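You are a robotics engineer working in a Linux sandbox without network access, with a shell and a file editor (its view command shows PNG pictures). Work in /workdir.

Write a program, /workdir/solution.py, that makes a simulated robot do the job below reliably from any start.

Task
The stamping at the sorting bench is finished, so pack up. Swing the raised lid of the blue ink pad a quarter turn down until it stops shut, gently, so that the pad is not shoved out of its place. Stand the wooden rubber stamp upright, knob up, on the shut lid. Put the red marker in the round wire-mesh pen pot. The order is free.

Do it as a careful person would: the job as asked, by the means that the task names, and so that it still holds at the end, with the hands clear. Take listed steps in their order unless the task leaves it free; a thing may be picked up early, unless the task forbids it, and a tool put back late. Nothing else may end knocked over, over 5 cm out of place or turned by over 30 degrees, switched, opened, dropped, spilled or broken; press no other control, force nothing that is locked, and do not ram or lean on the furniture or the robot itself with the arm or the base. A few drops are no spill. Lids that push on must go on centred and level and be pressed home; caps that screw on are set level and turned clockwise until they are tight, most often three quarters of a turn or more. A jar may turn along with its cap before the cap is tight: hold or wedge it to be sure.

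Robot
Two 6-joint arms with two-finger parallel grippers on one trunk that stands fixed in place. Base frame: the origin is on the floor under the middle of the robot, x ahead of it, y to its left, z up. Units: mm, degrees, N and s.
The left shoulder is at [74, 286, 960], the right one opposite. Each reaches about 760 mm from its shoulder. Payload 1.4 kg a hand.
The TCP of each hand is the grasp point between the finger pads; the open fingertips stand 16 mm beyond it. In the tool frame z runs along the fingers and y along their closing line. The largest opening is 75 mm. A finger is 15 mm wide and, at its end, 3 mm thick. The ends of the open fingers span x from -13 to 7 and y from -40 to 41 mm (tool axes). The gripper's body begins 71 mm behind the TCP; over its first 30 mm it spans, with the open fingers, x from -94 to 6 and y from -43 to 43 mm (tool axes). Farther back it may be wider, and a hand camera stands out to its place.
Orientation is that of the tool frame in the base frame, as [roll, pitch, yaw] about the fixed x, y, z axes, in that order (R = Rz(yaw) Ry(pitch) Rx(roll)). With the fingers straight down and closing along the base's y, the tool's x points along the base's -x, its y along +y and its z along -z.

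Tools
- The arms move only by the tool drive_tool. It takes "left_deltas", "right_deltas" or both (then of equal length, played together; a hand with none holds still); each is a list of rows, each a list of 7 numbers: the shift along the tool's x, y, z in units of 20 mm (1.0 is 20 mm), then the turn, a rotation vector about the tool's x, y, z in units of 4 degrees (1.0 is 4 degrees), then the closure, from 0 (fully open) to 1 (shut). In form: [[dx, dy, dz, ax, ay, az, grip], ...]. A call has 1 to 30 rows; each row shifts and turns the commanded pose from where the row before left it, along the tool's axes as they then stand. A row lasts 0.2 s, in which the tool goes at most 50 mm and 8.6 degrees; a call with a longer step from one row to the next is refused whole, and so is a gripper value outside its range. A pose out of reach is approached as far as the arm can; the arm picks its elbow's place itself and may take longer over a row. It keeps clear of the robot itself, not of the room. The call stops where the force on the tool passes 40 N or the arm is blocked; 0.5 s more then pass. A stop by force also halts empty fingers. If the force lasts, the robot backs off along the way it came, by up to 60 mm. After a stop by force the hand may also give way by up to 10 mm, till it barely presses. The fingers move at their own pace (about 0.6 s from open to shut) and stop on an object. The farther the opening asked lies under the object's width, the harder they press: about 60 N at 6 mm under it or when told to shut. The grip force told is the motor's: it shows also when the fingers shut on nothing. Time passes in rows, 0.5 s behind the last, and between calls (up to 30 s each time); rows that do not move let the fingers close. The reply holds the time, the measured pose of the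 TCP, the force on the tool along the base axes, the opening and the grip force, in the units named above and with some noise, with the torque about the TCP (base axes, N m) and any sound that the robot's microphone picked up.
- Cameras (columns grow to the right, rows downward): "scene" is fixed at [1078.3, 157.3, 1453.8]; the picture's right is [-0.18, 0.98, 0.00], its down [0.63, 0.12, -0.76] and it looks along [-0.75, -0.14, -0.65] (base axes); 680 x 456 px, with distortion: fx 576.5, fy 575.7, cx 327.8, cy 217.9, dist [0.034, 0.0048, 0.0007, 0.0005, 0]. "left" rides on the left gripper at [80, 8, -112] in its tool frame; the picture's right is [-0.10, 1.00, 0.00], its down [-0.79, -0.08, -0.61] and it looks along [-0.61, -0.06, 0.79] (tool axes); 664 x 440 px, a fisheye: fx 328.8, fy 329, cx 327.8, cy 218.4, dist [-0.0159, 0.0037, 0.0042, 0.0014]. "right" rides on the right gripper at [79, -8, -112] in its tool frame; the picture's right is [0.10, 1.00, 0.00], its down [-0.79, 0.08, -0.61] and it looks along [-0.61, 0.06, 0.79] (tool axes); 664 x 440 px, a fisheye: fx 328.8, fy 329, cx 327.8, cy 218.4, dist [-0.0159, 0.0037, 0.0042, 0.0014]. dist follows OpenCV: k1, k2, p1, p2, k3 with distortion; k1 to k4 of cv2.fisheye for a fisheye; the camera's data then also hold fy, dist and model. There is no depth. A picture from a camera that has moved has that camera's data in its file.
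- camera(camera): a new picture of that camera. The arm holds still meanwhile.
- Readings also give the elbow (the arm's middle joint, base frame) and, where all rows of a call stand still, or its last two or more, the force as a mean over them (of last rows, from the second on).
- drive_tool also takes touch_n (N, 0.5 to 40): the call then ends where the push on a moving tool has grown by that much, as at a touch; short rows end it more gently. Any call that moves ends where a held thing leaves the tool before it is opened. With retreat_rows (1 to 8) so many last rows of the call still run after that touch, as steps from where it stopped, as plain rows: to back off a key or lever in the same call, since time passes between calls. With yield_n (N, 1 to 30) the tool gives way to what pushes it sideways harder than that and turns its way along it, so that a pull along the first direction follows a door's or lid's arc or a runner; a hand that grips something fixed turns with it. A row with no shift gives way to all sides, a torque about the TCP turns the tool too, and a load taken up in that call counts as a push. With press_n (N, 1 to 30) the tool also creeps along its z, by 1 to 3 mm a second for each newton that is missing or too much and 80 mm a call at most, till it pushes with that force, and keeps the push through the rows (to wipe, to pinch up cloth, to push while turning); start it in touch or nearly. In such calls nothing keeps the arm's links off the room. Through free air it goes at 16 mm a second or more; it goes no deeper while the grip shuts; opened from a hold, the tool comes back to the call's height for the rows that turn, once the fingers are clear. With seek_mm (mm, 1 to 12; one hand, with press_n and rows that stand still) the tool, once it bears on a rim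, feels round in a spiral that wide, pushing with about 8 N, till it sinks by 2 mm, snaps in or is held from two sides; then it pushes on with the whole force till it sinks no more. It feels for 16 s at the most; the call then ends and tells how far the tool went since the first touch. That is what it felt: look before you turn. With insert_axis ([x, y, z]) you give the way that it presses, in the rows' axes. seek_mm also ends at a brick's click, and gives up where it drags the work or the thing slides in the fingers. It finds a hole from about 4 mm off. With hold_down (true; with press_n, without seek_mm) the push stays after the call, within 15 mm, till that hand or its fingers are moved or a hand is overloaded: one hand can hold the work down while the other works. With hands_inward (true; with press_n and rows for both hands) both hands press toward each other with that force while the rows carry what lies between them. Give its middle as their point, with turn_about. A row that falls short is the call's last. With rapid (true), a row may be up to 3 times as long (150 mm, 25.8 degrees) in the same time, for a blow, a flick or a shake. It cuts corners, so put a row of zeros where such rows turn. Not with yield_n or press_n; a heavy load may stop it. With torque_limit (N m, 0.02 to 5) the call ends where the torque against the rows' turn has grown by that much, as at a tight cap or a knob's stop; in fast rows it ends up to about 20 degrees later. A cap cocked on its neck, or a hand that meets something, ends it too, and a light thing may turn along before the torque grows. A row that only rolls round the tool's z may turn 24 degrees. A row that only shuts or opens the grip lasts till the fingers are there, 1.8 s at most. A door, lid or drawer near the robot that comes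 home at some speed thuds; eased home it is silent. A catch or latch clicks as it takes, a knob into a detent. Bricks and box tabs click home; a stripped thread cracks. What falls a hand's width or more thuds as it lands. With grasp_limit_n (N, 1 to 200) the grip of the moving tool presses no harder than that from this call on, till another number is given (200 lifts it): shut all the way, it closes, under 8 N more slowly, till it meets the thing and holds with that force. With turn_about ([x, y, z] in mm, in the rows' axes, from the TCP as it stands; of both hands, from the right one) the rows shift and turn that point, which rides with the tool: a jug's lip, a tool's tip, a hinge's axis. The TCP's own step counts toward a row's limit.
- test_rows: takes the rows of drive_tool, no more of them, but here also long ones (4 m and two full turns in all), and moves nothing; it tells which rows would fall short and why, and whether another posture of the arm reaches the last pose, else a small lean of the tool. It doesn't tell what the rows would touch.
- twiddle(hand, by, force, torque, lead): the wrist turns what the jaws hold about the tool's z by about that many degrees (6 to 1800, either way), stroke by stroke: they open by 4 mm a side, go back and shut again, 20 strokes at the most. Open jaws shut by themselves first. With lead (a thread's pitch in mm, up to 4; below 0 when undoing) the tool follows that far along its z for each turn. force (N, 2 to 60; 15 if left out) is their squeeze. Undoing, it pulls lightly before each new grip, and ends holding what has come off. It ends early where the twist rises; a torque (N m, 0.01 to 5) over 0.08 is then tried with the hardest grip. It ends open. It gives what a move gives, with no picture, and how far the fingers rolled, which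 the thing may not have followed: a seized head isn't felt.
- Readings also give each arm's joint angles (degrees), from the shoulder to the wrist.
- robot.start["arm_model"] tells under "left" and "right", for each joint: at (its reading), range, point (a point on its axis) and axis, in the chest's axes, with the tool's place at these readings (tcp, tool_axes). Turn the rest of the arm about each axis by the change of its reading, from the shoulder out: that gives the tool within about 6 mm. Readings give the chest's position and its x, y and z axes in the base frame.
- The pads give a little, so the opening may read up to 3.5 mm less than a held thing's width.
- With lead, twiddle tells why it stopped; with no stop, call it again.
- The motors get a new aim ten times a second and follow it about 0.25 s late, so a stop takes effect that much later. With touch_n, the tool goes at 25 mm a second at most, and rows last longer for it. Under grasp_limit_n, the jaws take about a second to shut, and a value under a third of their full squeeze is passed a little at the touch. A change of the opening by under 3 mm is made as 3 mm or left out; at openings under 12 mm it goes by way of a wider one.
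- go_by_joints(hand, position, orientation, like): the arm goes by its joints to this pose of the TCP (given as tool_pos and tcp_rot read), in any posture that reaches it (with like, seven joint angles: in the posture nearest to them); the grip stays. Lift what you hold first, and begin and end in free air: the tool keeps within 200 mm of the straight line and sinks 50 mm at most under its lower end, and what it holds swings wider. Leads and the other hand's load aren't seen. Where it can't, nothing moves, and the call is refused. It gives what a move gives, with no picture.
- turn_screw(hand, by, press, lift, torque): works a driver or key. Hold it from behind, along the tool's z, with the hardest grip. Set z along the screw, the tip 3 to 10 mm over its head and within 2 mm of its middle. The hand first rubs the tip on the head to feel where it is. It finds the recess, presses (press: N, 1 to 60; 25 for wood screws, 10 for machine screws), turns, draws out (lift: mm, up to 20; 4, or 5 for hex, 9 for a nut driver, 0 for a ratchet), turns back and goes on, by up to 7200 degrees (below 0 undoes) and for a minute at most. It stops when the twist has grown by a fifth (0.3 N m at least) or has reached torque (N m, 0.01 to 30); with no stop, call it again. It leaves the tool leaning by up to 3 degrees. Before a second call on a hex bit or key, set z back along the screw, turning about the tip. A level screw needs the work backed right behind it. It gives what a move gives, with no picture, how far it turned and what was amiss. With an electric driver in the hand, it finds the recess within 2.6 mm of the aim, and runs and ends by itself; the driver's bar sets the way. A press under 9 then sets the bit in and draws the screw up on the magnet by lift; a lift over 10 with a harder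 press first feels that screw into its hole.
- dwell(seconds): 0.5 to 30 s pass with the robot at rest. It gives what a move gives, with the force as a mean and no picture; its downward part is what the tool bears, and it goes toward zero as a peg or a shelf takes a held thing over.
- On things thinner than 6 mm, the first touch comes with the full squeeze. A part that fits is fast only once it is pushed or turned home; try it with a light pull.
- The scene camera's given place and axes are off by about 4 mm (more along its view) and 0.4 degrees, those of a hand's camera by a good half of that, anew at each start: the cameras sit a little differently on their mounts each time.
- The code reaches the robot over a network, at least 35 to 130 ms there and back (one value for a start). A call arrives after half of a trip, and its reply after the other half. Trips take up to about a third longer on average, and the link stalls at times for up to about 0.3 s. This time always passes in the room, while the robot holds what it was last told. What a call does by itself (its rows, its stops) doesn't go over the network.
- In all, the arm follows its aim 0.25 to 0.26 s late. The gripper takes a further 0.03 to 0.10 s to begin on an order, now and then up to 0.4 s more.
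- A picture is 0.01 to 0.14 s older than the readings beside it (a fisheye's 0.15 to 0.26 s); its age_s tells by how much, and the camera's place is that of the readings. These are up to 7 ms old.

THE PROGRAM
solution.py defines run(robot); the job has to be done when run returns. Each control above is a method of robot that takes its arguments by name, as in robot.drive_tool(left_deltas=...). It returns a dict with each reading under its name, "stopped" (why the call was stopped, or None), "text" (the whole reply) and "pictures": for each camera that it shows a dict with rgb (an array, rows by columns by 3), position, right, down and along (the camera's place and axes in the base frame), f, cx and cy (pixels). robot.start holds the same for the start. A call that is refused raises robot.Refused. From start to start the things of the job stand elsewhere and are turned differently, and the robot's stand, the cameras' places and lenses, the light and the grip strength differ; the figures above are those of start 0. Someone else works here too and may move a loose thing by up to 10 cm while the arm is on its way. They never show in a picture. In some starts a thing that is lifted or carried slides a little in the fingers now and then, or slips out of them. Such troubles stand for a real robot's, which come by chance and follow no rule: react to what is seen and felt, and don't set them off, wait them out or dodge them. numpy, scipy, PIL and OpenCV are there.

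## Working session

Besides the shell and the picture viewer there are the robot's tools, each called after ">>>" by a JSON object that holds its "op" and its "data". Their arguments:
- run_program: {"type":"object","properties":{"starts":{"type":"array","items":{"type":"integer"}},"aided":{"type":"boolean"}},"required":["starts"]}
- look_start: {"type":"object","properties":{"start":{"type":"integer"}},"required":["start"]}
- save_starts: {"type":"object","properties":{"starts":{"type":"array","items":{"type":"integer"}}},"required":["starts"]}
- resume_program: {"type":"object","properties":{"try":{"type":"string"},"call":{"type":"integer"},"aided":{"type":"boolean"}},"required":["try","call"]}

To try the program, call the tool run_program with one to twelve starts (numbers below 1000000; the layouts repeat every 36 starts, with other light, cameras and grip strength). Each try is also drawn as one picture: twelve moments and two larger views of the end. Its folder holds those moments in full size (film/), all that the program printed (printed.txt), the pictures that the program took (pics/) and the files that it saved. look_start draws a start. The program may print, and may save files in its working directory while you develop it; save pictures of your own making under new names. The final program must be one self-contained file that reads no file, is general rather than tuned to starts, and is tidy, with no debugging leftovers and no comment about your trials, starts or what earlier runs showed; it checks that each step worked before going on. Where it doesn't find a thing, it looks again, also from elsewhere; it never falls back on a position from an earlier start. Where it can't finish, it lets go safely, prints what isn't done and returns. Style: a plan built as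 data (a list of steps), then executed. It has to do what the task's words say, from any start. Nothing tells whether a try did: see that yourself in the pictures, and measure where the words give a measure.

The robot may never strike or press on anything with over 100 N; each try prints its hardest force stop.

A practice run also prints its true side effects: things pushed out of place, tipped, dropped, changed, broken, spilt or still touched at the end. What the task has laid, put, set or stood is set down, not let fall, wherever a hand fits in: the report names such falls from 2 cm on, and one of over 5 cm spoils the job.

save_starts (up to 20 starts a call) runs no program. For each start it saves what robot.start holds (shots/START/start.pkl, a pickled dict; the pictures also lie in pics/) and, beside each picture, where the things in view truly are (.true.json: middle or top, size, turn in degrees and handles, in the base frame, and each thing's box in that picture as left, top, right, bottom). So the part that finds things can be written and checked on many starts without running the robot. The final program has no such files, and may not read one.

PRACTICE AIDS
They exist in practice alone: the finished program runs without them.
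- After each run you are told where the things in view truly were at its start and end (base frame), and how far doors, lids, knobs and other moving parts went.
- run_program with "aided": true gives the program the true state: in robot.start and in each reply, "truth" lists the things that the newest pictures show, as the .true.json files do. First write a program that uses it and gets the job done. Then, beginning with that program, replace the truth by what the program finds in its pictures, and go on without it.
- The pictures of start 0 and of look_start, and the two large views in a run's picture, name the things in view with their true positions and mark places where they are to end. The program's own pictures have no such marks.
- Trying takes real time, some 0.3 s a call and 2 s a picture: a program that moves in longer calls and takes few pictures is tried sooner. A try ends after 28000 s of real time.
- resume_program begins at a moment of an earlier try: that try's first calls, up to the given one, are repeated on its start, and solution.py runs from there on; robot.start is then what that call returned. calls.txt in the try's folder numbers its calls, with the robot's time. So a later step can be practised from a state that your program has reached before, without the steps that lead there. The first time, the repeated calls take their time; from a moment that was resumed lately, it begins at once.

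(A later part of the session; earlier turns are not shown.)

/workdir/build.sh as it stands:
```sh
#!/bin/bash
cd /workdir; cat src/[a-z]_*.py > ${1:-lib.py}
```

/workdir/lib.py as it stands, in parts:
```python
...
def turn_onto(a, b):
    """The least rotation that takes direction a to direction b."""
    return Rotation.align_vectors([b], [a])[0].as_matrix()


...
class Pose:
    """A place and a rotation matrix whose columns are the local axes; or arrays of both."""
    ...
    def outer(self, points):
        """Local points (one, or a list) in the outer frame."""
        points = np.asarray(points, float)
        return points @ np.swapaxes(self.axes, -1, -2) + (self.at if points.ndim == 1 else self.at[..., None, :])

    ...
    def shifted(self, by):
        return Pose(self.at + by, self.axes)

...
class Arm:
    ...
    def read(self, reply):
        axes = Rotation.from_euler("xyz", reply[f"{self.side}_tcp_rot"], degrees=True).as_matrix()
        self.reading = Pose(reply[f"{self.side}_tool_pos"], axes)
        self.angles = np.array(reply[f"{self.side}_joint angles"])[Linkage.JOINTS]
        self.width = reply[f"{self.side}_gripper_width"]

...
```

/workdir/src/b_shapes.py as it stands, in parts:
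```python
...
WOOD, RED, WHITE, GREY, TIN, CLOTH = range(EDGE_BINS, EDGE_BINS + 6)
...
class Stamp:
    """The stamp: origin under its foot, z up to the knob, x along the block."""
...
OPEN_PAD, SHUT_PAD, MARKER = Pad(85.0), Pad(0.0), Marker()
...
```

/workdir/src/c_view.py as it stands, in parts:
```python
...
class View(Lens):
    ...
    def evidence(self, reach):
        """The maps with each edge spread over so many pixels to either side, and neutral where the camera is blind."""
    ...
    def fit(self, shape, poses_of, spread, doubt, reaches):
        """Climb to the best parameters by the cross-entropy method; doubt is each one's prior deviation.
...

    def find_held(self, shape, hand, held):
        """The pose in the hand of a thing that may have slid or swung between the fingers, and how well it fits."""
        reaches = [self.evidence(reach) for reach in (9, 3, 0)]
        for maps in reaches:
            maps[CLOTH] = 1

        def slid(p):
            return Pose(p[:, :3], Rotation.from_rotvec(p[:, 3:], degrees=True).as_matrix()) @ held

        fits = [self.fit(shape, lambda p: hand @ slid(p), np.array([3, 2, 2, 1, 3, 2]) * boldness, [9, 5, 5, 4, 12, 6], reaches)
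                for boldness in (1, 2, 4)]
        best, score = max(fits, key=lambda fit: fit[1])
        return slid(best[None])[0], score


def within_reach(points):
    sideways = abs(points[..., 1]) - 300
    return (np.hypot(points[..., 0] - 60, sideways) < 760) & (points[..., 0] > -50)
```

View /workdir/v/s.png

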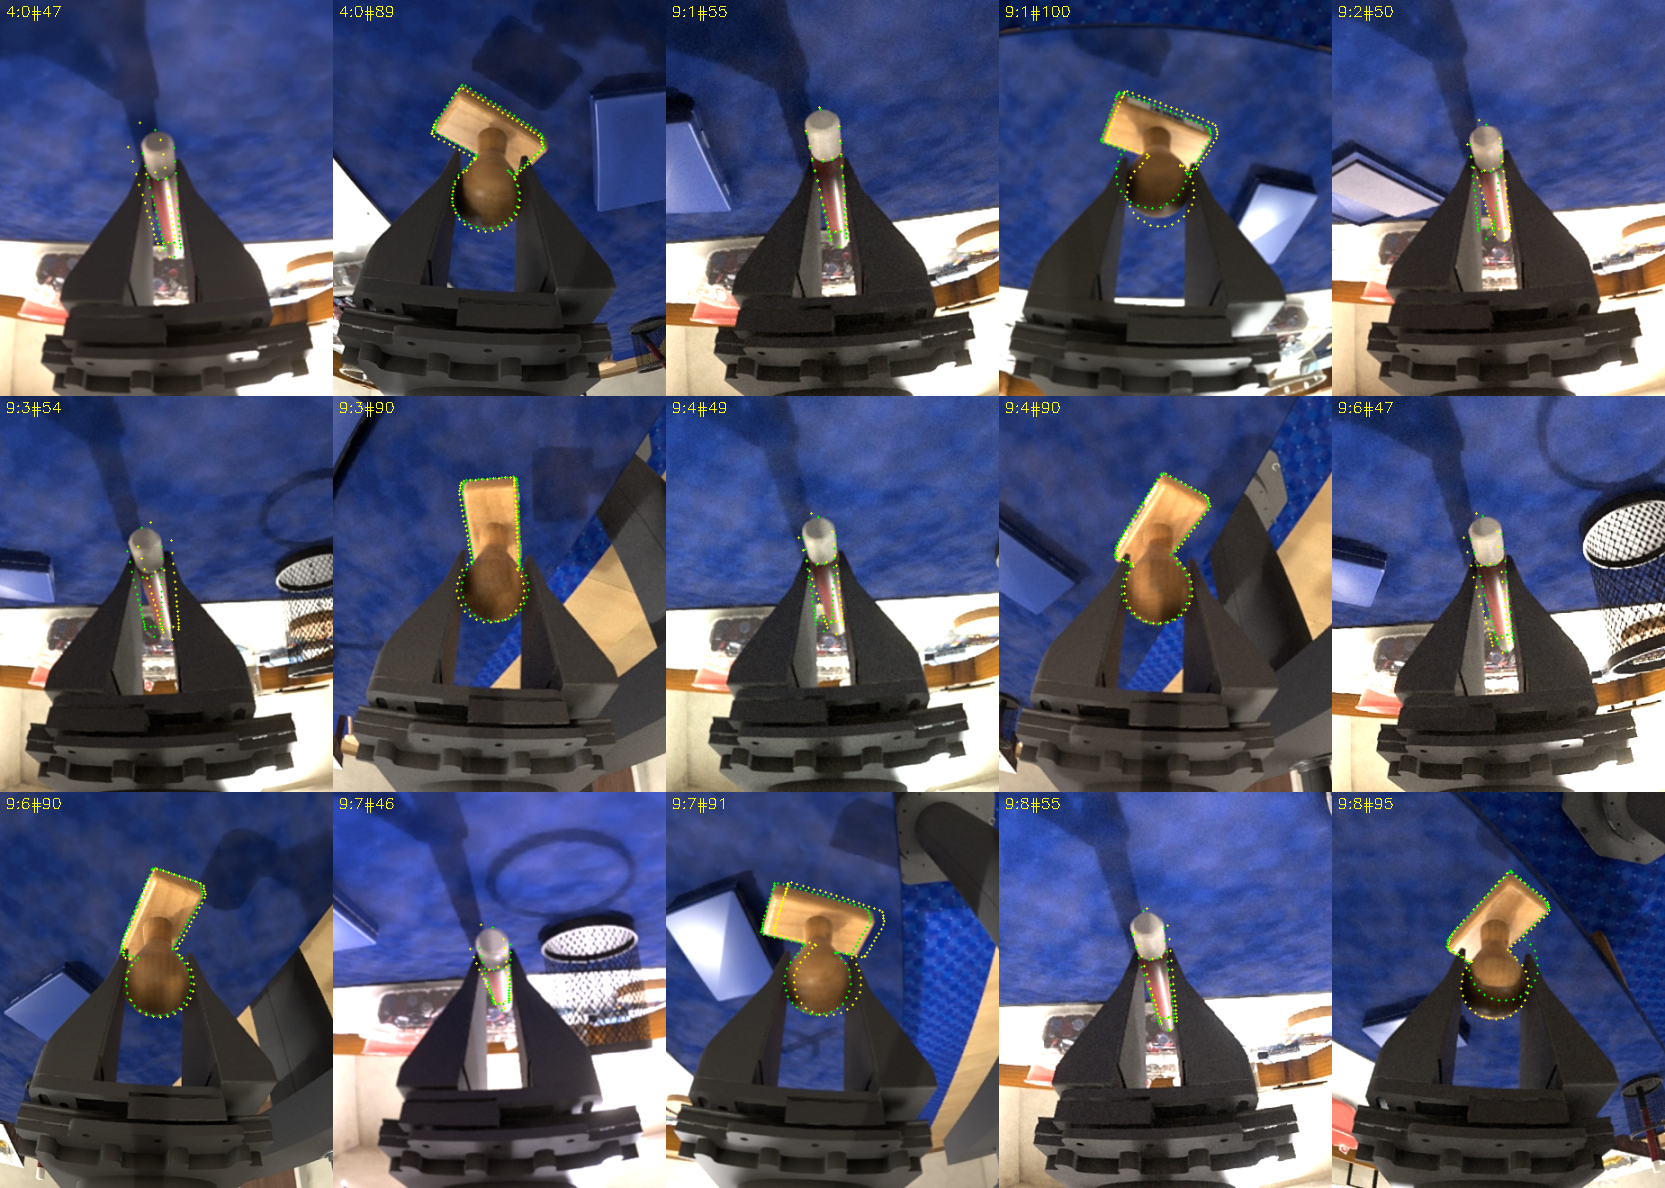

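```bash
cd /workdir && export OMP_NUM_THREADS=1 OPENBLAS_NUM_THREADS=1 && python - <<'E'
s=open('src/c_view.py').read()
i=s.index('    def find_held('); j=s.index('def within_reach')
s=s[:i]+'''    def find_held(self, shape, hand, held):
        """The pose in the hand of a thing that may have slid or swung between the fingers."""
        reaches = [self.evidence(reach) for reach in (9, 3, 0)]
        for maps in reaches:
            maps[CLOTH] = 1
        doubt = np.array([5, 2, 5, 2, 10, 2])

        def slid(p):
            return Pose(p[:, :3], Rotation.from_rotvec(p[:, 3:], degrees=True).as_matrix()) @ held

        fits = [self.fit(shape, lambda p: hand @ slid(p), doubt * boldness, doubt, reaches[first:])
                for boldness, first in ((0.2, 1), (0.5, 0), (1, 0), (2, 0))]
        best, score = max(fits, key=lambda fit: fit[1] - 0.05 * np.square(fit[0] / doubt).sum())
        return (slid(best[None])[0] if score > 1 else held), score


'''+s[j:]
open('src/c_view.py','w').write(s)
s=open('t_held.py').read()
s=s.replace("H=Pose(*a['load'][1])\n","H=Pose(*a['load'][1])\n        k=H.outer(34*Z if sh is MARKER else Stamp.KNOB); H=H.shifted(-k[1]*Y)\n        if sh is MARKER: H=Pose(k*[1,0,1],turn_onto(H.axes[:,2],H.axes[:,2]*[1,0,1]))@Pose(-k*[1,0,1])@H\n")
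open('t_held.py','w').write(s)
E
./build.sh; python t_held.py 4:0 9:1 9:2 9:3 9:4 9:6 9:7 9:8
```

```text
4:0#47 marker s0.5 1.27[-6,1,5][-1,1,1] | 0.89[5,0,-4][0,0,0] | 1.29[-6,1,4][-1,1,1] | 1.29[-8,1,6][0,-1,0]
4:0#89  stamp s0.7 2.11[0,-3,2][-1,2,0] | 2.32[3,-2,-1][-1,-1,1] | 2.15[3,1,5][3,-3,0] | 2.26[3,1,6][3,-4,0]
9:1#55 marker s0.5 2.15[-1,1,0][0,0,0] | 2.15[-1,1,-1][-1,1,0] | 2.20[-1,1,-1][-1,1,1] | 2.14[-1,1,0][0,1,1]
9:1#100  stamp s0.8 1.75[3,-2,4][2,-7,1] | 1.68[7,-2,0][1,-9,1] | 1.80[3,-1,5][2,-6,1] | 1.79[3,-1,5][2,-6,1]
9:2#50 marker s0.5 0.82[0,0,0][0,0,0] | 0.55[5,0,-4][0,0,0] | 0.76[0,0,0][0,15,0] | 0.72[-6,0,0][0,-20,0]
9:3#54 marker s0.5 0.43[0,0,0][0,0,0] | 0.06[5,0,-4][0,0,0] | 0.47[0,0,0][0,15,0] | 0.04[-6,0,0][0,-20,0]
9:3#90  stamp s0.8 2.54[0,1,1][1,0,1] | 2.73[1,1,0][1,-1,1] | 2.44[-1,1,2][1,1,0] | 2.73[1,1,0][1,-1,0]
9:4#49 marker s0.5 1.21[-4,-1,6][1,-1,-1] | 1.08[5,0,-9][1,1,0] | 1.10[-2,-1,3][1,0,-1] | 1.38[-5,-1,8][2,-1,-2]
9:4#90  stamp s0.7 2.69[0,-2,-1][0,0,1] | 2.73[2,-2,-2][0,-1,0] | 2.65[0,-2,0][0,1,0] | 2.65[0,-2,0][0,0,0]
9:6#47 marker s0.5 1.82[-4,1,5][0,0,-1] | 1.70[-4,0,5][0,1,0] | 1.72[-4,0,6][0,1,0] | 1.77[-5,0,7][0,0,-1]
9:6#90  stamp s0.7 2.87[-3,-1,3][1,3,1] | 2.83[-1,-1,2][1,1,1] | 2.81[-3,-1,4][1,3,1] | 2.75[-3,-1,4][1,3,1]
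9:7#46 marker s0.4 0.89[0,0,0][0,0,0] | 0.87[5,0,-4][0,0,0] | 0.85[0,0,0][0,15,0] | 0.95[-6,0,0][0,-20,0]
9:7#91  stamp s0.8 2.34[-3,-3,4][2,1,0] | 2.24[-2,-4,2][2,0,0] | 2.47[-4,-3,5][1,1,-1] | 2.40[-4,-3,5][1,1,-1]
9:8#55 marker s0.5 1.37[-3,-2,4][2,-1,-1] | 1.14[-1,-2,0][1,0,-1] | 1.31[-4,-2,5][2,-1,-1] | 1.32[-4,-2,5][2,-1,-1]
9:8#95  stamp s0.8 1.81[-1,0,2][-1,0,0] | 1.84[1,0,0][0,-1,0] | 1.66[-2,1,3][0,2,0] | 2.04[8,2,5][0,-10,3]
```

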